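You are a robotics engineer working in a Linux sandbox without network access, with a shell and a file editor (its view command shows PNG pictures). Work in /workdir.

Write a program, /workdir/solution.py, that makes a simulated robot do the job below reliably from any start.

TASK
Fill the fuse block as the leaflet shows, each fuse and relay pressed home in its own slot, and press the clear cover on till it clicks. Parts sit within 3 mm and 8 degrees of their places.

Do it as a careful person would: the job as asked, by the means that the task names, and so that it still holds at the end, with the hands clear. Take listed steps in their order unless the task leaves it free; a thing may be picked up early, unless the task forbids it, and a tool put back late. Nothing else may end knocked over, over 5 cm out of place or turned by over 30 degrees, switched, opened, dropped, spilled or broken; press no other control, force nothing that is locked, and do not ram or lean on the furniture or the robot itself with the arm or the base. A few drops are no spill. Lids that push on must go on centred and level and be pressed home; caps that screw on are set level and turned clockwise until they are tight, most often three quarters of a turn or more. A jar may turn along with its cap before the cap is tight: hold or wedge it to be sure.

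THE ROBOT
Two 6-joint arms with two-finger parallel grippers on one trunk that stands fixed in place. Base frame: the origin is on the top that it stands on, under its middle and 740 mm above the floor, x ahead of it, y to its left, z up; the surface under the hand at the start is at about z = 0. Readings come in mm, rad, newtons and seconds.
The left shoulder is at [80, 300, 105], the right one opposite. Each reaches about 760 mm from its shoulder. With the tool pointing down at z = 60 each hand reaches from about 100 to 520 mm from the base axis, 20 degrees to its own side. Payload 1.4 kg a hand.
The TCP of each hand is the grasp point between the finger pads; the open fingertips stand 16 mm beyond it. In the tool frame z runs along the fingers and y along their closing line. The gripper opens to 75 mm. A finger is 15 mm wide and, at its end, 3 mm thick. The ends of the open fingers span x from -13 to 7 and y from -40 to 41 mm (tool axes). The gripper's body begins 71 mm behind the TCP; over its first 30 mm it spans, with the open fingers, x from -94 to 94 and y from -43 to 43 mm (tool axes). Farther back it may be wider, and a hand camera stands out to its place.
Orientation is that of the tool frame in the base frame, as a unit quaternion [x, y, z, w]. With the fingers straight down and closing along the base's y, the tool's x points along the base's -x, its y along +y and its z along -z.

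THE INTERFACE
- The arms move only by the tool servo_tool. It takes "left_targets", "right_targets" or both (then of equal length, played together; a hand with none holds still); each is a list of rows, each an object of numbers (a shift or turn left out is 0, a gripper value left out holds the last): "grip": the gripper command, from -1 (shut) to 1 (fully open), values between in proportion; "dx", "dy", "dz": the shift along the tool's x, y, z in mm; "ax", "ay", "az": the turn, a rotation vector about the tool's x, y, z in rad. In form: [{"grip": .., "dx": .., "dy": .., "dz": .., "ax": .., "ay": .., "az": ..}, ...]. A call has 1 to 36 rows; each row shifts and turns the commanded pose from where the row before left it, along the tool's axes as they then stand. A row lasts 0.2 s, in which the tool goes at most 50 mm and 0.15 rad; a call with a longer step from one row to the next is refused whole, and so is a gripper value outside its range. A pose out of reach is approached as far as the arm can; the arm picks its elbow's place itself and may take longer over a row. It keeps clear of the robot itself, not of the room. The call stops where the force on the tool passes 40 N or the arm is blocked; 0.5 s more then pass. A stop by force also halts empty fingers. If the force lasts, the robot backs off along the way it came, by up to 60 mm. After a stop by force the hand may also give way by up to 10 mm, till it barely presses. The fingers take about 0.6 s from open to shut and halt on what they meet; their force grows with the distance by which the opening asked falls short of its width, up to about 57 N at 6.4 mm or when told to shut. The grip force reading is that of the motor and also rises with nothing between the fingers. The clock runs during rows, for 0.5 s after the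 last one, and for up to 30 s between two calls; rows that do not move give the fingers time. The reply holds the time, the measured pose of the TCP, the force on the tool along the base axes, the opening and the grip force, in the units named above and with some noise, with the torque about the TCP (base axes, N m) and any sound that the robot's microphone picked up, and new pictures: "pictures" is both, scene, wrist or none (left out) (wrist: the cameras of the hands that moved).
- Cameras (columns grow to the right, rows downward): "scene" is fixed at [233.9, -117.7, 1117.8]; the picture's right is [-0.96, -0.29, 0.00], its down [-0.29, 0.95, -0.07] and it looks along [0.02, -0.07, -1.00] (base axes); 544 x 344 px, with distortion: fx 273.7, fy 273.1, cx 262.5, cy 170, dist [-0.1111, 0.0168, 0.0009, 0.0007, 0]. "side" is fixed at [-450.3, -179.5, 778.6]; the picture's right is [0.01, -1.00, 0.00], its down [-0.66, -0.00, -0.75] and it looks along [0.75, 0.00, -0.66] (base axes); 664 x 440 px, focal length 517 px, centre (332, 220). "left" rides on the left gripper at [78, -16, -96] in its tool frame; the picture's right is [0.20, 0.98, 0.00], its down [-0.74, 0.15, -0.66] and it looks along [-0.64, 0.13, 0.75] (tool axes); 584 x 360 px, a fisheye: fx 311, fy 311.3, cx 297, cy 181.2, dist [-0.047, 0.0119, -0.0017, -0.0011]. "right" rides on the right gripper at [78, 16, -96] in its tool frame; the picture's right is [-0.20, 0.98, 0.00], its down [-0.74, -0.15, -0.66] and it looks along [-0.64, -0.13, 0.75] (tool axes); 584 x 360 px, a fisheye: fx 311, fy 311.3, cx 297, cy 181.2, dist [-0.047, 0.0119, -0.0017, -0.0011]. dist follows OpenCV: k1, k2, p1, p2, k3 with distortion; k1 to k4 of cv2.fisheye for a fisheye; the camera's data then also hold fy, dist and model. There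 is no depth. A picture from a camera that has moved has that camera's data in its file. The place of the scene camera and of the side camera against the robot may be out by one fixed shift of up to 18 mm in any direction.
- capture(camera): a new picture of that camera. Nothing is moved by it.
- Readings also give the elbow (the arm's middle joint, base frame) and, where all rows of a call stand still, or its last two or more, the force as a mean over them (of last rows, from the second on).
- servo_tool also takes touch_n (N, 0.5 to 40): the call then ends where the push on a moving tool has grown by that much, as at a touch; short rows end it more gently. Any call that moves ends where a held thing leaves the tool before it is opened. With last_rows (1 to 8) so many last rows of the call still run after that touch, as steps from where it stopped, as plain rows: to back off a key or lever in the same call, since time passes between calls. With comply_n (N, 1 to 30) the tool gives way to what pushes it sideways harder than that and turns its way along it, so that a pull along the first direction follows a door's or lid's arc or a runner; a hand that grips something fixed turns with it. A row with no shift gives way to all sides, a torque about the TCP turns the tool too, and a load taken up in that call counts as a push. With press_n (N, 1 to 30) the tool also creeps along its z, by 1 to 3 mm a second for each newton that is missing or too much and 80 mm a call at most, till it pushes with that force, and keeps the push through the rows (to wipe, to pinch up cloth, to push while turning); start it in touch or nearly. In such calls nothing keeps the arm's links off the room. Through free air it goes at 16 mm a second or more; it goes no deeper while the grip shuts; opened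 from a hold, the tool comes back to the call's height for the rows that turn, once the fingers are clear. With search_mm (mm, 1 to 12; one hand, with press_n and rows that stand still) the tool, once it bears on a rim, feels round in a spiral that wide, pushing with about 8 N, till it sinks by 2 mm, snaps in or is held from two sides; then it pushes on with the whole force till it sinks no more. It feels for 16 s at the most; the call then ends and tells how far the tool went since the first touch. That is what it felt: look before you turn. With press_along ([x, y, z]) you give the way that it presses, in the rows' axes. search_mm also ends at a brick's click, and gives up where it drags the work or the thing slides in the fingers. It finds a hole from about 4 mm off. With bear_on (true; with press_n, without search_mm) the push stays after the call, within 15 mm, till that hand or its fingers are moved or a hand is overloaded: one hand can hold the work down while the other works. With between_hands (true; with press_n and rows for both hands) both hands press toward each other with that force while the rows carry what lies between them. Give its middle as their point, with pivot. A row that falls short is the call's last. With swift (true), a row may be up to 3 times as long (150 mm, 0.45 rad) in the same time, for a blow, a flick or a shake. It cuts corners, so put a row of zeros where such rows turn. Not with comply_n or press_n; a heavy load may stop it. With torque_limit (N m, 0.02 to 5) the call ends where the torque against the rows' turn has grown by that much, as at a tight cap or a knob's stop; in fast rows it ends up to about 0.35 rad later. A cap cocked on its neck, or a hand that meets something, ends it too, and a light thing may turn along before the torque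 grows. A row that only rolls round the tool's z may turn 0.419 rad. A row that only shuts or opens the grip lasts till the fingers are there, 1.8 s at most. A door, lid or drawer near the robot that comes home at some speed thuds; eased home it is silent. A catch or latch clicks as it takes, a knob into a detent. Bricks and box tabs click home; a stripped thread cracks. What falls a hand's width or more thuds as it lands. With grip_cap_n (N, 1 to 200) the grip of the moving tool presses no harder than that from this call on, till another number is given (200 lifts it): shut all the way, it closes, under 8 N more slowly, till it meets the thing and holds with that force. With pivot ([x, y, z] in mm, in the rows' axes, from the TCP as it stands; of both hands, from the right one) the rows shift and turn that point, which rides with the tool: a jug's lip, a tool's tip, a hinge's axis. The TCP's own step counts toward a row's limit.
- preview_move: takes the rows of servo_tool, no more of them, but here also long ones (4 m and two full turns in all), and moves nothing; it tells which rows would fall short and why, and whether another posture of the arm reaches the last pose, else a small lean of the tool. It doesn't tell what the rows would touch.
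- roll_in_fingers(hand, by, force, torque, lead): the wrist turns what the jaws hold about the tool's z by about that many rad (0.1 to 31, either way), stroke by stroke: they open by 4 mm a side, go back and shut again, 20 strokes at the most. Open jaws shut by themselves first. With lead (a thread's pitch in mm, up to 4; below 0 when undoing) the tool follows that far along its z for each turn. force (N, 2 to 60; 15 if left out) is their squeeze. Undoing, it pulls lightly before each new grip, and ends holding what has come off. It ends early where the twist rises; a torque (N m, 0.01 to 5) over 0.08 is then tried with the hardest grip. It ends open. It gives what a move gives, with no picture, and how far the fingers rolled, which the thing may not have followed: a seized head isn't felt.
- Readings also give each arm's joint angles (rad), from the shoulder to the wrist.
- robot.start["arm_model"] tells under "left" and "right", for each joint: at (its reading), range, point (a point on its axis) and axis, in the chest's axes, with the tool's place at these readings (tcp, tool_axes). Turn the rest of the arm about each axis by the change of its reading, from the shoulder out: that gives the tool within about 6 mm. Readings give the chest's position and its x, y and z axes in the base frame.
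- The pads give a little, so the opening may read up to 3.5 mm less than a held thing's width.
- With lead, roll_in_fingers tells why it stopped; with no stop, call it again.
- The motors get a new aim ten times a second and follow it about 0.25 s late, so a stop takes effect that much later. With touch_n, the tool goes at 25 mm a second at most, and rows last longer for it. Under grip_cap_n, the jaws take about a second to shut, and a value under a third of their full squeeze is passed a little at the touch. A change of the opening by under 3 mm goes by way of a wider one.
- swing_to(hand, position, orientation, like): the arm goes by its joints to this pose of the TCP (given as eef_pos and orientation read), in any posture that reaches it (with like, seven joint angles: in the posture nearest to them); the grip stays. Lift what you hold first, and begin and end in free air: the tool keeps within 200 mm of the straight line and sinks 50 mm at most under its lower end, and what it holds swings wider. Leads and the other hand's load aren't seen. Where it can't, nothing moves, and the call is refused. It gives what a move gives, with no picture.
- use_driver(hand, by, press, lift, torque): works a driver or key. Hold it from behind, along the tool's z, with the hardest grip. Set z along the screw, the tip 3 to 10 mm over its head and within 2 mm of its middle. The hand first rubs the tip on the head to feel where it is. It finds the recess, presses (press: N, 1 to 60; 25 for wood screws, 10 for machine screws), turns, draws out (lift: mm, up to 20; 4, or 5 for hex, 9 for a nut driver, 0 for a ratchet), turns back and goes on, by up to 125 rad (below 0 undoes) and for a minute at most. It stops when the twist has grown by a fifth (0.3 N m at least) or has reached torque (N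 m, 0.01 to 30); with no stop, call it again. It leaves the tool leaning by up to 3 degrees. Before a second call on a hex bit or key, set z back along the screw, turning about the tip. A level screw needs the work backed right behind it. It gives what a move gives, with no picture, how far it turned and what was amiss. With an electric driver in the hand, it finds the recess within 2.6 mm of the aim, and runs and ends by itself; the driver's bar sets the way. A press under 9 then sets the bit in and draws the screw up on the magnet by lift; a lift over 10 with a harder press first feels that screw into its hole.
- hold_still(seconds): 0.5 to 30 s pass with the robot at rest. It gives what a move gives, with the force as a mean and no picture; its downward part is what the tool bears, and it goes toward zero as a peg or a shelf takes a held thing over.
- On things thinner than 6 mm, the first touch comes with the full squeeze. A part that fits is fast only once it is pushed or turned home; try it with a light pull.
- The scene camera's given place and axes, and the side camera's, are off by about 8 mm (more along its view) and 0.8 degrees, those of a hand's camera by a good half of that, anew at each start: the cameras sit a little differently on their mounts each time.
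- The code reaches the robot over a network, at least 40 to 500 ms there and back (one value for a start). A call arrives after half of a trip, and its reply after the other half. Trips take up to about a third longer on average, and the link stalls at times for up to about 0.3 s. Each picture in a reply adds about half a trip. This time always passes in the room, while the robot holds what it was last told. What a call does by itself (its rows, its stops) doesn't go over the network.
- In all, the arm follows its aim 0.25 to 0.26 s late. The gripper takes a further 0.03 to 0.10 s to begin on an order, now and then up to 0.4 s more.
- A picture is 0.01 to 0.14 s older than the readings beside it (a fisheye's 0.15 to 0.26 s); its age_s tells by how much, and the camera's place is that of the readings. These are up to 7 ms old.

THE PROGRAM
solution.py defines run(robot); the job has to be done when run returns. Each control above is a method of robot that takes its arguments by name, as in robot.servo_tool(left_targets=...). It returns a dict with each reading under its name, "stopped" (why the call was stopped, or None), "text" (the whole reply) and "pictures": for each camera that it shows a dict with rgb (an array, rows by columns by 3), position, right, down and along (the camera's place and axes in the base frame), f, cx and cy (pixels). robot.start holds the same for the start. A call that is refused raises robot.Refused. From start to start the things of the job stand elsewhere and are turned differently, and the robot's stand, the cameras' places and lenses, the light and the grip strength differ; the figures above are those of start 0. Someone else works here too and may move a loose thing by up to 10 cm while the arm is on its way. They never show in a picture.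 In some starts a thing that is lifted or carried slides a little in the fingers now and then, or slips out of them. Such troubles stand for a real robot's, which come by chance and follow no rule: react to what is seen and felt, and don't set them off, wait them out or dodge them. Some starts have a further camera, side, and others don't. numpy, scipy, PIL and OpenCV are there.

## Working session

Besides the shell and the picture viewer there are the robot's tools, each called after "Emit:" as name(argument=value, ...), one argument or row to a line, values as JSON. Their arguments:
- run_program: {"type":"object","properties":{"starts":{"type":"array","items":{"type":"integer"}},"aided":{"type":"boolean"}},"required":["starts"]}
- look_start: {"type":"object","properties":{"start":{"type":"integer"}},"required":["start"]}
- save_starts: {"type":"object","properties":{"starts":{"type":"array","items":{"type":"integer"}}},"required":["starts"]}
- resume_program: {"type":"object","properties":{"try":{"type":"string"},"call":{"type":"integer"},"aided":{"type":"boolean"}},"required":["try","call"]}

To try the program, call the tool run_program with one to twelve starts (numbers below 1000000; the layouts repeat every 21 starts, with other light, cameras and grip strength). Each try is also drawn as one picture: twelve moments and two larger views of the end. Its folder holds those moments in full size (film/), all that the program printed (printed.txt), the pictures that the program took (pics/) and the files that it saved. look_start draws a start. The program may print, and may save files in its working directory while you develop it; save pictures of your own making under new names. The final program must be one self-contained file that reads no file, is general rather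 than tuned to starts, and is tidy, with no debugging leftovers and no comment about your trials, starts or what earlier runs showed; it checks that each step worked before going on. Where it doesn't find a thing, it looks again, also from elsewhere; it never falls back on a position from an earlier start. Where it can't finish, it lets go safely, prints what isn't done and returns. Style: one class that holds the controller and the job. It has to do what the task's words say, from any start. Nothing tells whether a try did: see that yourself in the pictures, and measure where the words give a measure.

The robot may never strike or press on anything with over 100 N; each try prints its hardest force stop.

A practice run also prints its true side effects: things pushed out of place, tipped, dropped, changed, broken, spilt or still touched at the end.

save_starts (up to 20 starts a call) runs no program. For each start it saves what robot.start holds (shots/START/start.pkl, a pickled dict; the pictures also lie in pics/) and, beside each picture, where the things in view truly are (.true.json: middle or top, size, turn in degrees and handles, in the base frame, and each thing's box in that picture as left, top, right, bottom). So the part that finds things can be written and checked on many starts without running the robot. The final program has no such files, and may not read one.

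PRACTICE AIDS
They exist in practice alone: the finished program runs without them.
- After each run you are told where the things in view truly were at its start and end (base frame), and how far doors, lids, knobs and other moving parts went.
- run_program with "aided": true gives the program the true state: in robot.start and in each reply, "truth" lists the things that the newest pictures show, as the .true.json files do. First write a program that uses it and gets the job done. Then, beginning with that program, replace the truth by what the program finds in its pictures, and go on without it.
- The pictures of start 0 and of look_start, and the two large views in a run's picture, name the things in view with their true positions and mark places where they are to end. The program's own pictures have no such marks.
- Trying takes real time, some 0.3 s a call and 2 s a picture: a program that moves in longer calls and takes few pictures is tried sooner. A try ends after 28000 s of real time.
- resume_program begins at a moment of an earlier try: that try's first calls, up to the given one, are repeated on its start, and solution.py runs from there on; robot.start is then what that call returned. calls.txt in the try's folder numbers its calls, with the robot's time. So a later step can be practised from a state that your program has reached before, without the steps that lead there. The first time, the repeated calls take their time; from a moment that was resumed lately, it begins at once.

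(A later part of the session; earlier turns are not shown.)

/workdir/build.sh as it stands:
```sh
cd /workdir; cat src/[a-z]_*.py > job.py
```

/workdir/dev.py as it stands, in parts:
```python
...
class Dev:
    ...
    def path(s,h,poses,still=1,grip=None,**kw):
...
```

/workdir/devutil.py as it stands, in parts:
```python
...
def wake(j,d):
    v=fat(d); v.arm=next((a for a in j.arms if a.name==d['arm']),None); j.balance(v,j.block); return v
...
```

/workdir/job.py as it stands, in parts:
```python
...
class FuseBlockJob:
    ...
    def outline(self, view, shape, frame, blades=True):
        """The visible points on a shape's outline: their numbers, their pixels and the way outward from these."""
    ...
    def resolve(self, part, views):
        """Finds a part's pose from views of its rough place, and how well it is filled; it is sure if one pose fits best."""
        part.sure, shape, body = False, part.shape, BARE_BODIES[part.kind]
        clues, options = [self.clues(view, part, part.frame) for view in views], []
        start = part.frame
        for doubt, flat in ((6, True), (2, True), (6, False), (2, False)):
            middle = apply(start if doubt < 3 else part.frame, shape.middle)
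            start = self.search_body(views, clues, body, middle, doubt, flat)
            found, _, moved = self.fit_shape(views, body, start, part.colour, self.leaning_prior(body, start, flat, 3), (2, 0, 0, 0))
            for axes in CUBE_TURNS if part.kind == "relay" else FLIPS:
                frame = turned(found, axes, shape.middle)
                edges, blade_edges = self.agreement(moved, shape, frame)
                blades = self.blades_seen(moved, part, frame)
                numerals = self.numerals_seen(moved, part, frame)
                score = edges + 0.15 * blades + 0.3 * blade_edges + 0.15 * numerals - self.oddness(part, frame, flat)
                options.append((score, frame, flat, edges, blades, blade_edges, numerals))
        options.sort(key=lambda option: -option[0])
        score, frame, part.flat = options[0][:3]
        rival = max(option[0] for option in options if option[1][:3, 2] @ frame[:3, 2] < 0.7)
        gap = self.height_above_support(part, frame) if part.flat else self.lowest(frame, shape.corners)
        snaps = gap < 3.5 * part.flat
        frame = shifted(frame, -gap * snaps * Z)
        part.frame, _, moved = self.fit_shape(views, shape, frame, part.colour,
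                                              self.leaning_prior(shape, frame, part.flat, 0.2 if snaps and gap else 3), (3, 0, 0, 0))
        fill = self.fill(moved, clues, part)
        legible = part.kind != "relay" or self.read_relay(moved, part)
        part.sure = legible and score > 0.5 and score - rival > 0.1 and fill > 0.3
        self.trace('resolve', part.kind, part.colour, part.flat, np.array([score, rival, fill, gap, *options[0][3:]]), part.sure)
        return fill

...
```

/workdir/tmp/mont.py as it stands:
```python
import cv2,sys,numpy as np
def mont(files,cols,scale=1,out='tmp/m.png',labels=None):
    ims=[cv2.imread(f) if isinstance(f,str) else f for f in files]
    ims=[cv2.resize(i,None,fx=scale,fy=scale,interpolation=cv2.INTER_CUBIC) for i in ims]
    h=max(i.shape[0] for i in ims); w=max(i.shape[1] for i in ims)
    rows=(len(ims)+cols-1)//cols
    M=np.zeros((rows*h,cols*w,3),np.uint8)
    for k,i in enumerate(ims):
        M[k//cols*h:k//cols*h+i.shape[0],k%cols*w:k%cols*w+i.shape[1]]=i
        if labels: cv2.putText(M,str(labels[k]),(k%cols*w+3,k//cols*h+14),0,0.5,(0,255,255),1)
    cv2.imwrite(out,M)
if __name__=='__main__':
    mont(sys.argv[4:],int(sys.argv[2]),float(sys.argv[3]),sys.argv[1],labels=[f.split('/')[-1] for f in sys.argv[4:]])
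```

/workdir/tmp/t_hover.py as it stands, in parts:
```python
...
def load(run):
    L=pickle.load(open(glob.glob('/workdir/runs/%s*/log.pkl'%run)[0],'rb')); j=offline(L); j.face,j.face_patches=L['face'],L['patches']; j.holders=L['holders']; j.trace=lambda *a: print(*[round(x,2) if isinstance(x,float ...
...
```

```bash
cd /workdir && cat src/g_plan.py src/h_hand.py
```

```text
    # ---- Planning how to hold a part and where to take it ----

    def fixtures(self):
        """The frames and boxes of the block and the holders: what a part may lie on."""
        boxes = [box((*PLATE_SIZE, PLATE_Z), -FACE_Z * Z), box((*BODY_SIZE, LEDGE_Z), -FACE_Z * Z),
                 box((*FACE_SIZE, FACE_Z), -FACE_Z * Z), box((130, 30, 18), (0, 66, -31))]
        boxes += [box((14, 14, 17), (x, y, -FACE_Z)) for x in (-117, 117) for y in (-60, 60)]
        return [(self.block, each) for each in boxes] + [(each.frame, each.shape.boxes[0]) for each in self.holders]

    def obstacles(self, part, margin=2.0):
        """The solids that the hand must miss when it takes a part, widened a little for what is not known."""
        solids = [solid(pose(), (-2000, -2000, -100), (2000, 2000, 0))] + self.backdrop()
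        solids += [solid(frame, low - margin * (X + Y), high + margin * (X + Y)) for frame, (low, high) in self.fixtures()]
        for other in self.parts + [self.cover] * bool(self.cover):
            low, high = other.shape.corners.min(0), other.shape.corners.max(0)
            if other is part:
                solids += [solid(part.frame, *part.shape.boxes[1])] * (part is self.cover)
            elif other is self.cover:
                solids += [solid(other.frame, low - 2 - 2 * margin, high + 2 + 2 * margin) for low, high in other.shape.boxes]
            elif other.sure:
                solids.append(solid(other.frame, low - margin, high + margin))
            else:
                reach = np.linalg.norm(other.shape.size) / 2 + 3
                middle = apply(other.frame, other.shape.middle)
                solids.append(solid(pose(middle), (-reach, -reach, -middle[2]), (reach, reach, np.ptp(other.shape.corners[:, 2]) - middle[2])))
        return solids

    @staticmethod
    def resting(shape, axes, place):
        """The pose of a part that rests with the given axes, its body's middle above a place."""
        return pose(place - axes @ shape.middle * (1, 1, 0) - (shape.corners @ axes[2]).min() * Z, axes)

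    @staticmethod
    def ways_to_hold(frame):
        """Tool axes in a part's frame, with the jaws on two opposite faces and the fingers coming from above."""
        for axis, sign in product(range(3), (1, -1)):
            closing, first = sign * np.eye(3)[axis], np.roll(np.eye(3)[axis], 1)
            for angle in np.arange(0, 360, 5) * DEG if abs(frame[2, axis]) < 0.6 else ():
                along = np.cos(angle) * first + np.sin(angle) * np.roll(first, 1)
                if frame[2, :3] @ along < -0.3:
                    yield np.stack([np.cross(closing, along), closing, along], 1)

    @staticmethod
    def grip(part, axes, frames):
        """The tool's pose in a part's frame: deep on the body, but above what the part rests on in each frame."""
        shape = part.shape
        place = shape.middle - axes @ (TIP - (5 + shape.size[2] / 9) * Z)
        tips = FINGER_END @ axes.T
        for frame in frames:
            up = frame[2, :3]
            floor = (shape.corners[:8] @ up).min() + (1.5 + shape.size[2] / 12) * (up[2] > 0.9)
            place = place + up * max(0.0, floor - ((tips + place) @ up).min())
        return pose(place, axes)

    def opening_for(self, arm, tool, width, solids, spare=0.0):
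        """The widest useful opening with which the hand is clear at a pose and can rise from it, or None."""
        joints = self.joints_for(arm, tool, 0.04 + spare / 40)
        if joints is None or self.joints_for(arm, shifted(tool, 45 * Z)) is None:
            return None
        near = [each for each in solids if np.linalg.norm(np.maximum(np.abs(apply(each[0], tool[:3, 3])) - each[1], 0)) < 330]
        for play in (14, 10, 7, 5):
            hand = self.hand_points(arm, min(width + play + spare, FULL_OPENING))
            gaps = self.gaps(arm, joints, near, hand)
            needed = np.full(len(gaps), 4.0 + spare)
            needed[:len(hand)] = np.linalg.norm((hand - TIP) * (1, 0, 1), axis=1) * (0.035 + spare / 100) - 0.8
            if (gaps > needed).all():
                return min(width + play, FULL_OPENING)
            if (gaps - needed).min() < -5 - play / 2:
                break
        return None

    def strain(self, arm, tool, spare):
        """How awkward a pose of the tool is for an arm; endless if it is out of reach."""
        joints = self.joints_for(arm, tool, 0.04 + spare / 40)
        return np.inf if joints is None else 4 * slant(tool) ** 2 + 0.03 * joints[5] ** 4 + 0.3 * max(0, 1 - joints[2])

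    def square_grips(self, part, frame, target):
        """The grips that lie square on a part, for taking it from a pose to a target."""
        for axes in self.ways_to_hold(frame):
            axis = int(np.abs(axes[:, 1]).argmax())
            most = 57 if target.home and part is not self.cover else 72
            if slant(target.frame[:3, :3] @ axes) < most * DEG and not (target.home and axis == 2):
                grip = self.grip(part, axes, (frame, target.frame))
                yield Record(axes=axes, grip=grip, pick=grip, width=part.shape.size[axis], span=part.shape.size[axis],
                             cost={"cover": (1, 0, 9), "relay": (0, 0, 3)}.get(part.kind, (0, 1, 3))[axis])

    def askew_grips(self, part, frame, target):
        """Grips for tight places, off a part's middle and askew, so that the part only squares up as the jaws shut."""
        squares, size = list(self.square_grips(part, frame, target)), part.shape.size
        for index in self.random.integers(len(squares), size=4000) if squares else ():
            square, off = squares[index], self.random.uniform(-1, 1, 4) * self.random.uniform(0.3, 1)
            grip = square.grip @ pose((0.5 * off[0] * np.abs(square.axes[:, 0]) @ size, 0, -size.min() * off[1] ** 2))
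            pick = turned(grip, turn(0.4 * (off[2] * X + off[3] * Z)), TIP)
            pads = apply(pick, TIP - 2.5 * Z + np.outer((-0.5, 0.5), square.width * Y)) - part.shape.middle
            if (np.abs(pads) * (1 - np.abs(square.axes[:, 1])) < size / 2).all():
                yield Record(axes=square.axes, grip=grip, pick=pick, width=square.width, span=np.abs(pick[:3, 1]) @ size,
                             cost=square.cost + 5 * off @ off)

    def feasible(self, arm, frame, grips, solids, spare=0.0, most=30):
        """The easiest of the grips with which a hand can take a part from a pose."""
        grips, chosen = [Record(**vars(grip)) for grip in grips], []
        for grip in grips:
            grip.arm, grip.source, grip.cost = arm, frame, grip.cost + self.strain(arm, frame @ grip.pick, spare)
        for grip in sorted(grips, key=lambda grip: grip.cost):
            if len(chosen) < most and grip.cost < np.inf:
                grip.opening = self.opening_for(arm, frame @ grip.pick, grip.span, solids, spare)
                chosen += [grip] * bool(grip.opening)
        return chosen

    def find_move(self, grips, targets, solids, spare=0.0):
        """The easiest move that takes a part with one of the grips to one of the targets, or None."""
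        options = [(grip.cost + self.strain(grip.arm, target.frame @ grip.grip, spare), grip, target)
                   for grip in grips for target in targets]
        for cost, grip, target in sorted(options, key=lambda option: option[0])[:60]:
            release = cost < np.inf and self.opening_for(grip.arm, target.frame @ grip.grip, grip.width, solids, spare)
            if release:
                return Record(**dict(vars(grip), cost=cost, target=target, release=release))
        return None

    def free_places(self, part, solids):
        """Places where a part can be put down in the working arm's reach: on the block's face, then on the mat."""
        reach = min(np.linalg.norm(np.ptp(part.shape.corners, axis=0)), LID[1]) / 2 + 12
        face = apply(self.block, [(x, 33, 0) for x in (0, -35, 35, -70, 70)] if part.kind in ("small", "maxi") else np.zeros((0, 3)))
        mat = apply(self.block, grid((900, 600), 1 / 30).reshape(-1, 3)) * (1, 1, 0)
        local, out = apply(inverse(self.block), mat)[:, :2], np.linalg.norm((mat - self.worker.base)[:, :2], axis=1)
        inside = (local > BENCH_LOW + 60 + reach).all(1) & (local < BENCH_HIGH - 60 - reach).all(1)
        mat = mat[inside & (out > 165 + reach) & (out < 375 + reach) & (mat[:, 0] > 65 + reach) & (np.hypot(*mat.T[:2]) > 115 + reach)]
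        room = np.minimum(distance_to_solids(mat + 5 * Z, solids[1:]), 85 + reach)
        mat = mat[np.argsort(-room)][:(room > reach).sum()]
        chosen = list(face[distance_to_solids(face + (reach + 1) * Z, solids) > reach - 1])
        for place in mat:
            if all(np.linalg.norm(place - other) > 50 for other in chosen) and len(chosen) < 16:
                chosen.append(place)
        return chosen

    def move_onward(self, part, frame, slot, places, solids, spare=0.0):
        """The working arm's move that brings a part from a pose into its slot, or else turns it the right way up."""
        if frame[2, 2] > 0.6 or frame[2, 2] > -0.6 and part.kind != "relay":
            groups = [[Record(frame=self.block @ slot @ pose(axes=turn(Z * flip)), home=True)
                       for flip in ((0,) if part.kind == "relay" else (0, np.pi))]]
        else:
            # It is let go short of a quarter turn, and tips the rest of the way by itself.
            ups = [Y - 0.4 * Z, -Y - 0.4 * Z] if frame[2, 2] < -0.6 else [Z + 0.17 * frame[2, :3]]
            groups = [[Record(frame=self.resting(part.shape, turn(Z * yaw) @ raising(up), place), home=False)
                       for place in places if place[2] < 1
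                       for yaw in heading(place - self.worker.base) + np.arange(8) * np.pi / 4] for up in ups]
        for targets in filter(None, groups):
            grips = self.feasible(self.worker, frame, self.square_grips(part, frame, targets[0]), solids, spare)
            move = self.find_move(grips, targets, solids, spare)
            if move:
                return move
        return None

    def move_aside(self, part, slot, places, solids):
        """A move that lays a part flat in a free place, if possible in one from which it can go onward; or None."""
        level = levelled(part.frame[:3, :3])
        for (ways, margin), arm in product(((self.square_grips, 2), (self.askew_grips, 1.5), (self.askew_grips, 0.5)),
                                           (self.worker, self.helper)):
            grips = self.feasible(arm, part.frame, ways(part, part.frame, Record(frame=pose(axes=level), home=False)),
                                  self.obstacles(part, margin), most=15)
            fallback = None
            for place in places if grips else ():
                moves = []
                for yaw in np.arange(0, 360, 15) * DEG:
                    stage = Record(frame=self.resting(part.shape, turn(Z * yaw) @ level, place), home=False)
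                    clear = place[2] > 1 or distance_to_solids(apply(stage.frame, part.shape.points), solids[1:]).min() > 8
                    first = clear and self.find_move(grips, [stage], solids)
                    onward = first and slot is not None and self.move_onward(part, stage.frame, slot, places, solids, 4)
                    if onward:
                        moves.append((first.cost + onward.cost, yaw, first))
                    elif first and (fallback is None or first.cost < fallback.cost):
                        fallback = first
                if moves:
                    return min(moves)[2]
            if fallback:
                return fallback
        return None

    def plan(self, part, slot):
        """The next move for a part: onward if that can be done, or else aside; None if no hand can take it."""
        solids = self.obstacles(part)
        places = self.free_places(part, solids)
        move = slot is not None and self.move_onward(part, part.frame, slot, places, solids)
        return move or self.move_aside(part, slot, places, solids)
    # ---- Taking a part and putting it down ----

    @staticmethod
    def lowest(frame, points):
        return apply(frame, points)[:, 2].min()

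    def hover(self, part, move):
        """The tool's pose above a part, from which the hand's camera sees it between the fingers."""
        tool = part.frame @ move.pick
        top = apply(part.frame, part.shape.corners)[:, 2].max()
        return shifted(tool, np.clip(top + 20 - self.lowest(tool, FINGER_END), 35, 45) * (Z - tool[:3, 2] * (0.8, 0.8, 0)))

    def search_near(self, part, view, frame, axis, reach, cost):
        """The pose that suits a view best, of those shifted across an axis and turned about it; each mm has a cost."""
        shape, clues, options = part.shape, [self.clues(view, part, frame)], []
        shifts = grid((2 * reach + 0.5,) * 2, 2).reshape(-1, 3) @ raising(axis)
        for angle in np.arange(-9, 10, 3) * DEG:
            trial = turned(frame, turn(angle * axis @ frame[:3, :3]), shape.middle)
            fills = self.coverage([view], clues, shape.size, np.resize(trial[:3, :3], (len(shifts), 3, 3)),
                                  apply(frame, shape.middle) + shifts)[2]
            scores = self.search_outline(view, shape, trial, shifts) + 0.4 * fills
            scores -= cost * np.hypot(np.linalg.norm(shifts * (1, 1, 0.4), axis=1), 25 * angle)
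            options.append((scores.max(), fills[scores.argmax()], shifted(trial, shifts[scores.argmax()])))
        return max(options, key=lambda option: option[0])[1:]

    def confirm(self, part, view):
        """Corrects a part's place from a view; it stays sure only if it is seen to lie as thought."""
        part.sure, shape = False, part.shape
        fill, start = self.search_near(part, view, part.frame, Z, 9, 0.005)
        frame = self.fit_shape([view], shape, start, part.colour, self.leaning_prior(shape, start, part.flat, 0.3), (0,) * 4)[0]
        edges, blade_edges = self.agreement([view], shape, frame)
        self.trace('confirm', fill, edges, blade_edges, difference(part.frame, frame) * (1, 1, 1, 57, 57, 57))
        if edges > 0.45 and fill + edges + blade_edges > 1:
            part.frame, part.sure = frame, True

    def approach(self, part, move):
        """Takes the open hand over a part and makes sure that it still lies there."""
        self.set_opening(move.arm, move.opening)
        self.travel(move.arm, self.posture(move.arm, self.hover(part, move)), still=1)
        self.confirm(part, self.look(move.arm))
        if not part.sure:
            raise Setback("it does not lie as thought")

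    def fit_held(self, part, view, doubt, ground=None):
        """Corrects how a part sits in the fingers from a view; ground is the block's pose if the part rests on it."""
        shape, tool = part.shape, self.tool(view.arm, view.joints)
        hold = inverse(tool) @ self.search_near(part, view, tool @ part.hold, tool[:3, 1], 7, 0.03)[1]

        def prior(frame):
            now = inverse(tool) @ frame
            slide = apply(now, shape.middle) - apply(hold, shape.middle)
            gap = self.lowest(inverse(ground) @ frame, part.foot) if ground is not None else 0
            return np.r_[slide / (doubt, 0.5, doubt), turn_vector(now[:3, :3] @ hold[:3, :3].T) / (0.012, 0.025, 0.012),
                         gap / 0.2]

        reaches = (3, 0, 0, 0, 0) if part.colour in HUES else (0,) * 5
        part.hold = inverse(tool) @ self.fit_shape([view], shape, tool @ hold, part.colour, prior, reaches)[0]

    def take(self, part, move):
        """Lowers the open hand around a part, onto its support if the part is thin, and lifts it."""
        arm, shape, tool = move.arm, part.shape, part.frame @ move.pick
        heights = apply(part.frame, shape.corners)[:, 2]
        touches = self.lowest(tool, FINGER_END) < heights.min() + 1.5
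        rise = heights.max() + 5 - self.lowest(tool, FINGER_END)
        self.settle(arm, shifted(tool, rise * Z), 1.0 if part.kind == "small" else 1.5)
        self.move_by(arm, -(rise + 3 * touches) * Z, still=1)
        tool = self.tool(arm)
        if touches:
            tool = shifted(tool, (heights.min() - self.lowest(tool, FINGER_END)) * Z)
        self.close_on(arm, move.width)
        if not -4 < self.width(arm) - move.width < 1.5:
            self.set_opening(arm, move.opening)
            raise Setback("the fingers did not close on it squarely")
        found = inverse(tool) @ part.frame
        axes = turn(np.cross(found[:3, :3] @ move.axes[:, 1], Y)) @ found[:3, :3]
        part.hold = pose(apply(found, shape.middle) * (1, 0, 1) - axes @ shape.middle, axes)
        part.width, part.carried, arm.load = self.width(arm), True, apply(part.hold, shape.corners)
        if move.target.home and heights.min() > FACE_Z - 3:
            part.foot = shape.corners[heights < heights.min() + 1].mean(0, keepdims=True)
            view = self.look(arm)
            self.fit_held(part, view, 2, self.seen_block(view, self.block))
        self.rise(arm, 45)
        self.check_hold(arm, part)

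    def check_hold(self, arm, part):
        if abs(self.width(arm) - part.width) > 2:
            raise Setback("it is not between the fingers")

    def let_go(self, part, move):
        """Opens the hand and takes it up from a part."""
        arm = move.arm
        self.set_opening(arm, move.release)
        part.carried, arm.load = False, np.zeros((0, 3))
        self.rise(arm, 45)

    def put_down(self, part, move):
        arm, frame = move.arm, move.target.frame
        tool = frame @ inverse(part.hold)
        self.travel(arm, self.posture(arm, shifted(tool, 40 * Z)))
        self.check_hold(arm, part)
        self.glide(arm, shifted(tool, 6 * Z), lag=True)
        self.move_by(arm, -9 * Z, 2.5, still=1)
        self.check_hold(arm, part)
        middle = apply(self.tool(arm) @ part.hold, part.shape.middle)
        part.frame = self.resting(part.shape, levelled(frame[:3, :3]), np.r_[middle[:2], self.lowest(frame, part.shape.corners)])
        part.sure, part.flat = part.flat and part.colour in HUES and abs(frame[2, 1]) > 0.999, True
        self.let_go(part, move)

    # ---- Pressing a part home ----

    def push(self, arm, start, point, forces):
        """Leans on a point with a series of forces, by aiming the soft joints beyond a posture.

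        Gives False, and does nothing, if that is more than the joints can give in this posture.
        """
        local = apply(inverse(self.tool(arm)), point)
        lever = slopes(lambda joints: apply(self.tool(arm, joints), local), arm.joints)
        strains, path = np.array(forces) @ lever / STIFFNESS, []
        if np.abs(strains).max() > 13 * DEG or np.linalg.norm(strains @ lever.T, axis=1).max() > 108:
            return False
        for strain in strains:
            path += self.in_steps(arm, (path or [arm.command])[-1], start + strain, 12)
        self.send(arm, path, still=2)
        return True

    def press(self, arm, start, point, forces):
        """Presses down harder and harder until a catch is heard, and eases off again."""
        for force in forces:
            if self.latched or not self.push(arm, start, point, [-force * Z]):
                break
            self.trace('press', force, self.latched, self.reply['stopped'], np.array(self.reply[arm.name + '_ft_force']))
        self.push(arm, start, point, [-3 * Z])
        return self.latched

    def insert(self, part, move):
        """Stands a part lightly on its slot and presses it in; if it does not sink, tries just beside."""
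        arm, slot, block = move.arm, inverse(self.block) @ move.target.frame, self.block
        length, drift, self.latched = BLADE_LENGTHS[part.kind], np.zeros(3), False
        part.foot = part.shape.corners[:, 2].min() * Z[None]

        def tool(shift):
            return block @ shifted(slot, shift + length * Z) @ inverse(part.hold)

        def offset():
            return apply(inverse(block) @ self.tool(arm) @ part.hold, part.foot[0]) - apply(slot, part.foot[0] + length * Z)

        self.travel(arm, self.posture(arm, tool(30 * Z)), still=1)
        self.check_hold(arm, part)
        view = self.look(arm)
        block = self.seen_block(view, block)
        self.fit_held(part, view, 0.5)
        pecks = [np.r_[peck, 0] for peck in PECKS]
        for _ in range(len(pecks) + 3):
            self.settle(arm, tool(pecks[0] - drift + 3 * Z), 1.0, 2)
            self.move_by(arm, -6.5 * Z, 1.5, still=1)
            self.check_hold(arm, part)
            view = self.look(arm)
            block = self.seen_block(view, block)
            if slant(self.tool(arm)) < 25 * DEG and part.kind in ("small", "maxi"):
                self.fit_held(part, view, 2, block)
            level, off = offset()[2], (offset() - pecks[0]) * (1, 1, 0)
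            drift += 0.7 * off
            self.note(part, np.r_[pecks[0][:2], off[:2], level, getattr(view, 'patches', 0)])
            if np.abs(off).max() < 2.5:
                point = apply(self.tool(arm) @ part.hold, part.foot[0])
                start = self.posture(arm, shifted(self.tool(arm, arm.command), -block[:3, :3] @ off))
                self.push(arm, start, point, [1.5 * side * way - 2 * Z for way in block[:3, 1::-1].T for side in (1, -1)] + [-2 * Z])
                if not self.press(arm, start, point, PRESSES[:1]):
                    view = self.look(arm)
                    block = self.seen_block(view, block)
                    self.note(part, np.r_[offset(), getattr(view, 'patches', 0)])
                if self.latched or offset()[2] < min(level - 1.5, -2) or offset()[2] < -4:
                    self.press(arm, start, point, PRESSES[1:])
                    part.frame, part.flat = shifted(move.target.frame, length / 2 * Z), True
                    return self.let_go(part, move)
                pecks.pop(0)
            self.move_by(arm, (length + 5) * Z)
            if not pecks:
                break
        raise Setback("it does not go into its slot")

    def press_from_above(self, part):
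        """Presses a part that stands in its slot home with the fingertips."""
        arm, top = self.worker, apply(part.frame, part.shape.size[2] * Z)
        yaws = heading(self.block[:, 0]) + np.arange(4) * np.pi / 2
        tools = [pose(top, downward(yaw, pitch)) @ pose(-TIP) for pitch in np.arange(0, 40, 10) * DEG for yaw in yaws]
        tools = [tool for tool in tools if all(self.joints_for(arm, shifted(tool, up * Z), 0.1) is not None for up in (-10, 40))]
        if not tools:
            raise Setback("it is out of reach")
        tool = min(tools, key=lambda tool: 4 * slant(tool) + abs(self.posture(arm, tool)[5]))
        self.set_opening(arm, 0)
        self.travel(arm, self.posture(arm, shifted(tool, 30 * Z)))
        self.settle(arm, shifted(tool, 5 * Z), 1.5, 2)
        self.move_by(arm, -9 * Z, 2.5)
        self.press(arm, arm.command, top, PRESSES)
        self.rise(arm, 40)
```

```bash
cd /workdir && cat src/y_job.py dev3.py sum.sh tmp/t_hover.py
```

```text
    # ---- The job ----

    def draw_in(self, arm):
        """Shuts a hand and draws it straight in toward its shoulder, out of any nook that it starts in."""
        self.set_opening(arm, 0)
        outward = (self.tool(arm, arm.command)[:3, 3] - arm.base) * (1, 1, 0)
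        self.move_by(arm, -unit(outward) * np.clip(np.linalg.norm(outward) - 210, 0, 120), 20)

    def use(self, arm):
        """Gives the table to one arm, with the other one parked; an arm is calibrated when it is first used."""
        if arm is not self.busy:
            self.travel(self.busy, self.busy.parked)
            self.busy = arm
        if not arm.calibrated:
            self.calibrate(arm)

    def get_bearings(self):
        """Finds the block and the leaflet, and calibrates the arm that is nearer to the block."""
        view = self.make_view(self.reply["pictures"]["scene"])
        _, self.block = self.search_block(view, np.array([300.0, 0]), 480, np.arange(0, 360, 5) * DEG)
        self.balance(view, self.block)
        self.leaflet = self.find_leaflet([view], self.block @ pose((0, 270, -FACE_Z)),
                                         [((500, 340), 8, range(-24, 25, 2)), ((24, 24), 4, range(-2, 3))])
        behind = inverse(self.block) @ self.leaflet
        self.worker, self.helper = sorted(self.arms, key=lambda arm: np.linalg.norm(self.block[:3, 3] - arm.base))
        self.busy = self.helper
        self.draw_in(self.helper)
        self.use(self.worker)
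        self.leaflet = self.block @ behind
        self.learn_labels(self.worker.sightings)
        for view in self.worker.sightings:
            view.pose = self.camera(self.worker, view.joints)
            self.mask_gripper(view)

    def choose_part(self, slot, last):
        """The loose part that is best for a slot; if none is known, both arms look over the table in turn."""
        for arm in (self.worker, self.helper, self.worker, None):
            parts = [part for part in self.parts + [self.cover] if part and part.kind == slot.kind and not part.home]
            fitting = [part for part in parts if part.colour == slot.colour]
            if fitting or arm is None:
                return min(fitting, default=None,
                           key=lambda part: (part.failures // 3, not part.sure, part is not last, -round(part.frame[2, 2])))
            for part in parts:
                part.sure = False
            self.use(arm)
            self.survey([])

    def choose_move(self, part, slot):
        """The part to move next and its move: the one given, or else a neighbour that is in its way."""
        others = [other for other in self.parts + [self.cover] if other and other is not part and not other.home]
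        gaps = [distance_to_solids(self.middle(part)[None], [solid(other.frame, *each) for each in other.shape.boxes])[0]
                for other in others]
        for chosen in [part] + [others[index] for index in np.argsort(gaps) if gaps[index] < 70]:
            move = self.plan(chosen, slot.place if chosen is part else None)
            if move and not move.arm.calibrated:
                self.use(move.arm)
                return self.choose_move(part, slot)
            if move:
                return chosen, move
        part.sure = False
        raise Setback("no hand can take it")

    def make_move(self, part, move):
        """Takes a part and puts it down, or presses it home."""
        self.use(move.arm)
        self.approach(part, move)
        part.sure = False
        self.take(part, move)
        if not move.target.home:
            return self.put_down(part, move)
        self.insert(part, move)
        if not self.latched:
            self.press_from_above(part)
        if not self.latched:
            raise Setback("it does not click home")
        part.frame, part.home, part.sure = move.target.frame, True, True

    def recover(self, part, move):
        """Frees the hand after a setback; what it still holds goes back to where it came from."""
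        arm, part.sure, part.width = move.arm, False, self.width(move.arm)
        if self.tool(arm)[2, 3] < FACE_Z + 45:
            self.rise(arm, 40)
        if part.carried and part.width > 2.5:
            try:
                self.put_down(part, Record(arm=arm, target=Record(frame=move.source), release=move.opening))
            except Setback:
                pass
        if part.carried:
            frame = self.tool(arm) @ part.hold
            part.frame = shifted(frame, -self.height_above_support(part, frame) * Z)
            self.let_go(part, move)
        part.sure = False

    def work_on(self, slot, last):
        """Makes one move toward filling a slot; gives the part that it was made with."""
        part = move = None
        try:
            part = self.choose_part(slot, last)
            if part is None:
                slot.tries = MOST_TRIES
                raise Setback("it is nowhere to be seen")
            part, move = self.choose_move(part, slot)
            self.make_move(part, move)
            slot.part = part if part.home else None
        except Setback as setback:
            print("%s %s: %s" % (slot.colour, slot.kind, setback))
            if move:
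                part.failures += 1
                self.recover(part, move)
        if part and not part.sure:
            self.find_again(part)
        return part

    def check_slots(self):
        """Looks at the block from above; a part whose top does not show in its slot is lost."""
        slots = self.slots[:-1]
        tops = [apply(slot.part.frame, grid(slot.part.shape.size[:2] * 0.6, 1).reshape(-1, 3) + slot.part.shape.size[2] * Z)
                for slot in slots]
        view = self.look_at([self.block[:3, 3]], (190, 240), lambda trial: (
            self.shows(trial, np.array([top.mean(0) for top in tops])).min() * unit(trial.pose[:3, 3] - self.block[:3, 3])[2] ** 4))
        for slot, top in zip(slots, tops) if view else ():
            pixels = project(view, top)
            shown = sample(view.colours.min(-1), pixels) > 75
            if slot.colour in HUES:
                shown = sample(self.paint(view, slot.colour), pixels) > 0.3
            self.trace('check', shown.mean(), sample(view.free, pixels).min())
            if sample(view.free, pixels).min() > 0.5 and shown.mean() < 0.15:
                self.parts = [part for part in self.parts if part is not slot.part]
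                slot.part = None

    def fill_block(self):
        """Goes through the leaflet's steps in order; within a step, the slots nearest to the arm come first."""
        last = None
        while True:
            empty = [slot for slot in self.slots if not slot.part]
            step = [slot for slot in empty if slot.kind == empty[0].kind and slot.tries < MOST_TRIES]
            if not step:
                return
            slot = min(step, key=lambda slot: (slot.tries // 6, np.linalg.norm((self.block @ slot.place)[:3, 3] - self.worker.base)))
            slot.tries += 1
            try:
                last = self.work_on(slot, last)
                if slot.kind != "cover" and all(each.part for each in self.slots[:-1]):
                    self.check_slots()
            except Setback as setback:
                print(setback)

    def run(self):
        try:
            self.get_bearings()
            self.survey(list(self.worker.sightings))
            self.fill_block()
            self.travel(self.busy, self.busy.parked)
        except Setback as setback:
            print("Stopped:", setback)
        missing = ["%s %s" % (slot.colour, slot.kind) for slot in self.slots if not slot.part]
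        print("Not done: " + ", ".join(missing) if missing else "All parts are home and the cover is on.")


def run(robot):
    FuseBlockJob(robot).run()
import sys; sys.path.insert(0,'/workdir')
from devutil import *
from mont import mont
import traceback
def short(x):
    if isinstance(x,(float,np.floating)): return '%.2f'%x
    return str(x)
class Dev(FuseBlockJob):
    """the job, with a log"""
    def begin(j):
        j.out=open('out.txt','w'); j.log=[]; j.ims=[]; j.labs=[]; j.cur=None
    def p(j,*a): print(*map(short,a),file=j.out,flush=True)
    def trace(j,*a): j.p('     ',*a)
    def note(j,part,what): j.p('      note',what,j.latched,j.tr(part))
    def tr(j,part):
        c=j.middle(part) if not part.carried else apply(j.tool(j.busy)@part.hold,part.shape.middle)
        T=[t for t in j.reply.get('truth',[]) if t['name'].startswith(part.colour) and part.kind.replace('relay','cube') in t['name'] or part.kind=='cover' and 'cover' in t['name']]
        if not T: return ''
        S=part.shape; f=part.frame if not part.carried else j.tool(j.busy)@part.hold; c=apply(f,(S.corners.min(0)+S.corners.max(0))/2)
        t=min(T,key=lambda t: np.linalg.norm(c-t['centre'])); return 'T-me %s yaw %s tilt %s (me %.0f)'%((t['centre']-c).round(1),t['yaw'],t['tilt'],np.arccos(np.clip(f[2,2],-1,1))/DEG)
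    def take_reply(j,arm,reply,path=()):
        super().take_reply(arm,reply,path)
        extra=[l for l in reply['text'].split('\n') if l and not l.startswith(('left_','right_','t:','chest','right joints','left joints','left ','right '))]
        extra=[l for l in extra if not l.startswith(('picture','truth'))]
        if reply['stopped'] or extra: j.p('      !',j.robot.n,round(reply['t']),reply['stopped'],str(extra)[:200],'w',j.width(arm))
    def keep(j,what,part,view,frame,**kw):
        j.log.append(dict(what=what,kind=part.kind,colour=part.colour,frame=frame,view=slim(view),t=j.reply['t'],n=j.robot.n,truth=j.reply.get('truth'),block=j.block,**kw))
        j.ims.append(overlay(j,view,part.shape,frame,*({'cover':(180,0.6)}.get(part.kind,(72,1.5))))); j.labs.append('%d %s'%(j.robot.n,what))
    def confirm(j,part,view):
        f=part.frame; super().confirm(part,view); j.keep('hover',part,view,part.frame,thought=f,flat=part.flat); j.p('      ',j.tr(part))
    def fit_held(j,part,view,doubt,ground=None):
        h0=part.hold; super().fit_held(part,view,doubt,ground); S=part.shape; f=j.tool(view.arm,view.joints)@part.hold
        j.p('      held',ground is not None,getattr(view,'patches',0),'moved',apply(part.hold,S.middle)-apply(h0,S.middle),turn_vector(part.hold[:3,:3]@h0[:3,:3].T)/DEG,np.array(j.agreement([view],S,f)),'w',j.width(view.arm),j.tr(part))
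        j.keep('held',part,view,f,hold0=h0,hold=part.hold,ground=ground,tool=j.tool(view.arm,view.joints))
    def make_move(j,p,m):
        j.p('MOVE n',j.robot.n,'t',round(j.reply['t']),p.colour,p.kind,'at',apply(inverse(j.block),j.middle(p)).round(),m.arm.name,'askew'*(m.pick is not m.grip),'xyz'[np.abs(m.axes[:,1]).argmax()],round(slant(p.frame@m.pick)/DEG),round(slant(m.target.frame@m.grip)/DEG),'open',m.opening,m.release,'HOME' if m.target.home else 'to',apply(inverse(j.block),m.target.frame[:3,3]).round())
        super().make_move(p,m)
        if p.home: j.p('   HOME',round(j.reply['t']))
    def close_on(j,arm,w):
        a=j.tool(arm); super().close_on(arm,w); j.p('      closed',j.width(arm),(j.tool(arm)-a)[:3,3])
    def recover(j,p,m):
        j.p('RECOVER',j.robot.n,sys.exc_info()[1],'w',j.width(m.arm),p.carried); super().recover(p,m)
    def find_again(j,p):
        j.p('FIND AGAIN',j.robot.n,p.colour,p.kind); super().find_again(p); j.listing()
    def listing(j):
        j.p('   parts',' '.join('%s%s%s%s%s'%(p.kind[0],p.colour[0],apply(inverse(j.block),j.middle(p))[:2].round().astype(int).tolist(),'' if p.sure else '?','' if p.frame[2,2]>.99 else '/%d'%round(np.arccos(np.clip(p.frame[2,2],-1,1))/DEG)) for p in j.parts+[j.cover] if p and not p.home))
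    def survey(j,views):
        j.p('SURVEY',j.robot.n,round(j.reply['t'])); super().survey(views); j.listing()
    def resolve(j,part,views):
        r=super().resolve(part,views); j.log.append(dict(what='resolve',kind=part.kind,colour=part.colour,frame=part.frame,views=[slim(v) for v in views],n=j.robot.n,sure=part.sure,truth=j.reply.get('truth'),block=j.block)); return r
    def work_on(j,slot,last):
        j.checkpoint(); return super().work_on(slot,last)
    def checkpoint(j):
        keep={k:vars(j).pop(k) for k in ('out','ims','labs','log')}; s=[a.sightings for a in j.arms]
        for a in j.arms: a.sightings=[copy.copy(v) for v in a.sightings[:1]]
        try: dump(j,'state_%d.pkl'%j.robot.n)
        finally:
            vars(j).update(keep)
            for a,x in zip(j.arms,s): a.sightings=x
    def finish(j):
        arms=[copy.copy(x) for x in j.arms]
        for x in arms: x.sightings=[]
        pickle.dump(dict(log=j.log,arms=arms,block=j.block,leaflet=j.leaflet,face=j.face,patches=j.face_patches,parts=j.parts,cover=j.cover,holders=j.holders),open('log.pkl','wb'))
        for k in range(0,len(j.ims),35): mont(j.ims[k:k+35],7,1,'m%d.png'%(k//35),j.labs[k:k+35])
        j.p('END',round(j.reply['t']),j.robot.n,'cpu',round(time.process_time()),time.strftime('%H:%M:%S'))
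def whole(robot):
    j=Dev(Spy(robot)); j.begin(); j.p('start',time.strftime('%H:%M:%S'))
    try: j.run()
    except Exception: j.p(traceback.format_exc()); print('crashed')
    j.finish()
def resumed(robot,state):
    j=restore(robot,state,Dev); j.begin(); j.reply=robot.start
    try: j.fill_block(); j.travel(j.busy,j.busy.parked)
    except Exception: j.p(traceback.format_exc()); print('crashed')
    j.finish()
# summary of a batch: sh sum.sh 035
for d in /workdir/runs/$1_*; do echo "== $(basename $d) $(grep -c '^   HOME' $d/out.txt) home, $(grep -c '^MOVE' $d/out.txt) moves, $(grep '^END' $d/out.txt)"; grep -h "^RECOVER\|Error\|Traceback\|leant\|thud\|pop" $d/out.txt | cut -c1-170; done
import sys; sys.path[:0]=['/workdir']
from devutil import *
from mont import mont
import glob
def load(run):
    L=pickle.load(open(glob.glob('/workdir/runs/%s*/log.pkl'%run)[0],'rb')); j=offline(L); j.face,j.face_patches=L['face'],L['patches']; j.holders=L['holders']; j.trace=lambda *a: print(*[round(x,2) if isinstance(x,float) else x for x in a]); return j,L
if __name__=='__main__':
    j,L=load(sys.argv[1]); ims=[]; labs=[]
    for e in L['log']:
        if e['what']=='hover' and (len(sys.argv)<3 or str(e['n']) in sys.argv[2:]):
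            v=wake(j,e['view']); p=j.make_part(e['kind'],e['colour'],e['thought']); p.flat=e['flat']; print(e['n'],e['colour'],e['kind'],end=' '); t=time.time(); j.confirm(p,v)
            ims.append(overlay(j,v,p.shape,p.frame,*({'cover':(180,0.6)}.get(p.kind,(72,1.5))))); labs.append(str(e['n']))
    print(time.time()-t); mont(ims,7,1,'/workdir/tmp/m.png',labs)
```

```bash
cd /workdir && cat devutil.py && cat > tmp/final.py <<'EOF'
"""job.py -> final.py: the program without its logging."""
import re
src = open('/workdir/job.py').read()
src = re.sub(r"^ *self\.(trace|note)\(.*\n", "", src, flags=re.M)
src = re.sub(r"^ *view\.patches = .*\n", "", src, flags=re.M)
src = src.replace("options.append((score, frame, flat, edges, blades, blade_edges, numerals))", "options.append((score, frame, flat))").replace("options[0][:3]", "options[0]")
src = re.sub(r"\n\n+(    # ----)", r"\n\n\1", src)
src = re.sub(r"([^\n])\n(    # ----)", r"\1\n\n\2", src)
open('/workdir/final.py', 'w').write(src)
EOF
sh build.sh; python3 tmp/final.py; python3 tmp/lint.py final.py; wc final.py; tail -12 src/a_head.py; head -12 src/b_motion.py; free -m; nproc
```

```text
import sys,pickle,copy,time; sys.path[:0]=['/workdir','/workdir/tmp']
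from job import *
import job
np.set_printoptions(precision=2,suppress=True,linewidth=200)
def slim(v):
    d={k:x for k,x in vars(v).items() if k not in('grey','colours','off_mat','arm','free','rgb','paints','maps')}
    d['rgb']=v.rgb.astype(np.uint8); d['free']=v.free.astype(np.uint8); d['arm']=v.arm.name if v.arm else None
    return d
def fat(d):
    v=Record(**d); v.rgb=v.rgb.astype(np.float32); v.free=v.free.astype(np.float32); v.grey=cv2.cvtColor(v.rgb,cv2.COLOR_RGB2GRAY); v.paints={}; v.maps={}; return v
def all_truth(start):
    from cam import truth
    f=[t for t in start['truth'] if t['name']=='leaflet'][0]
    for s in range(21):
        T=truth(s)
        if sum(any(t['name']==u['name'] and t['centre']==u['centre'] for u in T) for t in start['truth'])>=len(start['truth'])-1: return s,T

def offline(L):
    j=FuseBlockJob.__new__(FuseBlockJob); j.arms=L['arms']; j.block=L['block']; j.leaflet=L.get('leaflet'); j.holders=[]; j.parts=[]; j.cover=None
    j.busy=None
    for a in j.arms: a.parked=np.array([-a.sign*1.95,-0.4,1.7,1.3,0,0])
    j.face,j.face_patches=j.draw_face(); j.random=np.random.default_rng(0)
    return j
def wake(j,d):
    v=fat(d); v.arm=next((a for a in j.arms if a.name==d['arm']),None); j.balance(v,j.block); return v
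def overlay(j,v,shape,frame,h=40,s=4,centre=None,flip=True):
    c=project(v,apply(frame,shape.middle) if centre is None else centre).round().astype(int)
    im=cv2.copyMakeBorder(v.rgb.astype(np.uint8)[:,:,::-1],400,400,400,400,0)
    c=np.clip(c,-200,700); im=im[c[1]+400-h:c[1]+400+h,c[0]+400-h:c[0]+400+h]
    im=cv2.resize(im,None,fx=s,fy=s,interpolation=cv2.INTER_CUBIC)
    ch,px,out=j.outline(v,shape,frame)
    for k,p in zip(ch,px): cv2.circle(im,tuple((((p-c+h+0.5)*s-0.5)*16).astype(int)),14,(0,255,255) if shape.on_body[k] else (255,0,255),-1,cv2.LINE_AA,4)
    return im[::-1,::-1].copy() if flip else im

class Spy:
    """counts calls, logs replies"""
    def __init__(s,robot,n=0): s.robot=robot; s.start=robot.start; s.n=n; s.Refused=robot.Refused; s.log=[]
    def __getattr__(s,k):
        def f(**kw):
            r=getattr(s.robot,k)(**kw); s.n+=1; return r
        return f
def dump(j,name):
    r=j.robot; j.robot=None; rep=j.reply; j.reply={k:v for k,v in rep.items() if k!='pictures'}
    for a in j.arms:
        for v in a.sightings: v.paints={}; v.maps={}
    pickle.dump((vars(j),r.n),open(name,'wb')); j.robot=r; j.reply=rep
def restore(robot,name,cls=None):
    d,n=pickle.load(open(name,'rb')); cls=cls or FuseBlockJob; j=cls.__new__(cls); vars(j).update(d); j.robot=Spy(robot,n); return j
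def load_truth(j,T,M):
    j.parts=[]; j.holders=[]
    for t in T:
        n=t['name']; R=turn(Z*t['yaw']*DEG)@turn(X*t['tilt']*DEG)
        if n in('fuse holder','relay holder'):
            j.holders.append(Record(frame=M@pose((*t['centre'][:2],0),R),shape=make_shape([box(HOLDERS[n[0]=='r'])]))); continue
        if n=='leaflet' or 'holder' in n or not ('fuse' in n or 'relay' in n): continue
        colour,kind=n.split()[:2]; kind={'cube':'relay','fuse':'cover'}.get(kind,kind); S=SHAPES[kind]; cm=(S.corners.min(0)+S.corners.max(0))/2
        f=pose(np.array(t['centre'])-R@cm,R); low=apply(f,S.corners)[:,2].min(); f[2,3]-=low-min((0,10,18),key=lambda z:abs(z-low)) if min(abs(low-z) for z in (0,10,18))<1.5 else 0
        p=Record(kind=kind,colour='black' if kind=='cover' else colour,shape=S,frame=M@f,sure=True,flat=True,home=False,carried=False,views=[])
        if kind=='cover': j.cover=p
        else: j.parts.append(p)
  1976  13449 110011 final.py
ORIENTATIONS, FLAT_COUNT = box_orientations()
SHAPES = {kind: part_shape(kind) for kind in BODIES}
BARE_BODIES = {kind: make_shape([box(size)]) for kind, size in BODIES.items()}
RIM = np.vstack([np.linspace((-0.3, 0.5, 0), (0.3, 0.5, 0), 4) @ turn(Z * quarter * np.pi / 2) for quarter in range(4)])
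FLIPS = [np.eye(3), turn(X * np.pi)]
CUBE_TURNS = FLIPS + [turn(sign * axis * np.pi / 2) for axis in (X, Y) for sign in (1, -1)]


class Setback(Exception):
    """A step did not work."""


class FuseBlockJob:
    """The controller of both arms, and the job that they do."""

    def __init__(self, robot):
        self.robot = robot
        self.reply = robot.start
        self.random = np.random.default_rng(0)
        self.arms = [self.make_arm(name, sign) for name, sign in (("right", 1), ("left", -1))]
        self.worker = self.helper = self.busy = None
        self.block = self.leaflet = self.cover = None
        self.holders, self.parts, self.latched = [], [], False
        self.slots = [Record(kind=kind, colour=colour, place=pose((x, y, 0)), part=None, tries=0) for kind, colour, x, y in PLAN]
               total        used        free      shared  buff/cache   available
Mem:            3984         322        3735          13         103        3662
Swap:              0           0           0
2
```

```bash
cd /workdir && for s in 4 13 15; do echo == $s; grep -v "scan\|peak\|worths\|miss\|resolve" runs/035_start$s/out.txt | grep -n "black cover" | head -3; grep -v "scan\|peak\|worths\|miss\|resolve" runs/035_start$s/out.txt | awk '/black cover/{f=1} f' | head -14 | cut -c1-200; done; ls runs/035_start4 | head -50
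```

```text
== 4
181:MOVE n 476 t 1188 black cover at [228. 103.  13.] right  y 40 40 open 28.00 28.00 HOME [ 0. -0. 36.]
185:FIND AGAIN 479 black cover
187:MOVE n 488 t 1221 black cover at [228. 103.  13.] right  y 40 40 open 28.00 28.00 HOME [ 0. -0. 36.]
MOVE n 476 t 1188 black cover at [228. 103.  13.] right  y 40 40 open 28.00 28.00 HOME [ 0. -0. 36.]
      confirm 0.27 0.44 0.15 [-0.09  0.69 -0.08 -0.03 -0.01 -1.02]
       T-me [ 1.6  1.9 -0.3] yaw 138.0 tilt 0 (me 0)
RECOVER 479 it does not lie as thought w 28.00 False
FIND AGAIN 479 black cover
   parts cb[228, 103]
MOVE n 488 t 1221 black cover at [228. 103.  13.] right  y 40 40 open 28.00 28.00 HOME [ 0. -0. 36.]
      confirm 0.37 0.33 0.20 [ 0.92 -0.35 -0.07 -0.08 -0.02 -2.05]
       T-me [1.4 1.1 0. ] yaw 138.0 tilt 0 (me 0)
RECOVER 491 it does not lie as thought w 28.10 False
FIND AGAIN 491 black cover
   parts cb[228, 103]
MOVE n 503 t 1251 black cover at [228. 103.  13.] right  y 40 40 open 28.00 28.00 HOME [ 0. -0. 36.]
      confirm 0.31 0.42 0.20 [ 1.28  0.29 -0.36 -0.21  0.01 -0.18]
== 13
207:MOVE n 541 t 1228 black cover at [326. 143.  13.] right  y 65 65 open 28.00 28.00 HOME [ 0.  0. 36.]
211:FIND AGAIN 544 black cover
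213:MOVE n 556 t 1266 black cover at [328. 144.  13.] right askew y 60 60 open 38.35 28.00 to [ 165. -225.    4.]
MOVE n 541 t 1228 black cover at [326. 143.  13.] right  y 65 65 open 28.00 28.00 HOME [ 0.  0. 36.]
      confirm -0.16 0.48 0.33 [ 4.85 -0.83 -0.2   0.04  0.04 -0.2 ]
       T-me [-3.7 -1.2 -0.2] yaw -142.0 tilt 0 (me 0)
RECOVER 544 it does not lie as thought w 28.10 False
FIND AGAIN 544 black cover
   parts cb[328, 144]
MOVE n 556 t 1266 black cover at [328. 144.  13.] right askew y 60 60 open 38.35 28.00 to [ 165. -225.    4.]
      confirm -0.19 0.50 0.39 [ 2.5   0.94 -0.45  0.01  0.14 -0.38]
       T-me [-6.4 -0.7  0.2] yaw -142.0 tilt 0 (me 0)
RECOVER 559 it does not lie as thought w 38.00 False
FIND AGAIN 559 black cover
   parts cb[325, 145]
MOVE n 571 t 1296 black cover at [325. 145.  13.] right askew y 60 60 open 37.89 28.00 to [ 165. -225.    4.]
      confirm -0.16 0.53 0.07 [ 1.39 -1.91 -0.3  -0.    0.2  -1.06]
== 15
351:MOVE n 509 t 1244 black cover at [353. 155.  13.] right  y 60 60 open 28.00 28.00 HOME [ 0.  0. 36.]
358:FIND AGAIN 512 black cover
369:MOVE n 521 t 1275 black cover at [355. 155.  13.] right  y 60 60 open 28.00 28.00 HOME [ 0.  0. 36.]
MOVE n 509 t 1244 black cover at [353. 155.  13.] right  y 60 60 open 28.00 28.00 HOME [ 0.  0. 36.]
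      ! 510 1246 None ['stops so far: 1, the hardest at 40 N'] w 28.20
      ! 511 1252 None ['stops so far: 1, the hardest at 40 N'] w 28.20
      ! 512 1253 None ['stops so far: 1, the hardest at 40 N'] w 28.20
      confirm -0.03 0.21 0.05 [-2.95 -4.38 -0.03  0.   -0.03 -9.24]
       T-me [-5.  -2.2  0.4] yaw -179.0 tilt 0 (me 0)
RECOVER 512 it does not lie as thought w 28.20 False
FIND AGAIN 512 black cover
      ! 513 1255 None ['stops so far: 1, the hardest at 40 N'] w 75.00
      ! 514 1260 None ['stops so far: 1, the hardest at 40 N'] w 75.00
      ! 515 1262 None ['stops so far: 1, the hardest at 40 N'] w 75.00
      ! 516 1266 None ['stops so far: 1, the hardest at 40 N'] w 75.00
      ! 517 1268 None ['stops so far: 1, the hardest at 40 N'] w 75.00
      ! 518 1269 None ['stops so far: 1, the hardest at 40 N'] w 75.00
calls.txt
film
film.png
log.pkl
m0.png
m1.png
out.txt
pics
printed.txt
solution.py
state_103.pkl
state_122.pkl
state_141.pkl
state_167.pkl
state_180.pkl
state_201.pkl
state_213.pkl
state_243.pkl
state_255.pkl
state_285.pkl
state_299.pkl
state_328.pkl
state_347.pkl
state_366.pkl
state_388.pkl
state_411.pkl
state_430.pkl
state_450.pkl
state_476.pkl
state_488.pkl
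state_503.pkl
state_518.pkl
state_533.pkl
state_548.pkl
state_563.pkl
state_578.pkl
state_590.pkl
state_605.pkl
state_620.pkl
state_635.pkl
state_84.pkl
```

```bash
cd /workdir && cat > tmp/t_cov.py <<'EOF'
import sys; sys.path[:0]=['/workdir','/workdir/tmp']
from t_hover import *
ims=[];labs=[]
for run in ('034_start10','035_start4','035_start13','035_start15'):
    j,L=load(run); es=[e for e in L['log'] if e['what']=='hover' and e['kind']=='cover']
    for e in es[:3:2] if len(es)>2 else es[:2]:
        v=wake(j,e['view']); im=v.rgb.astype(np.uint8)[:,:,::-1].copy()
        ch,px,out=j.outline(v,SHAPES['cover'],e['thought'])
        for p in px[::3]: cv2.circle(im,tuple((p*16).astype(int)),10,(0,255,255),-1,cv2.LINE_AA,4)
        ims.append(im[::-1,::-1].copy()); labs.append('%s %d'%(run,e['n']))
mont(ims,3,1,'/workdir/tmp/m.png',labs)
EOF
python3 tmp/t_cov.py
```

```text
(no output)
```

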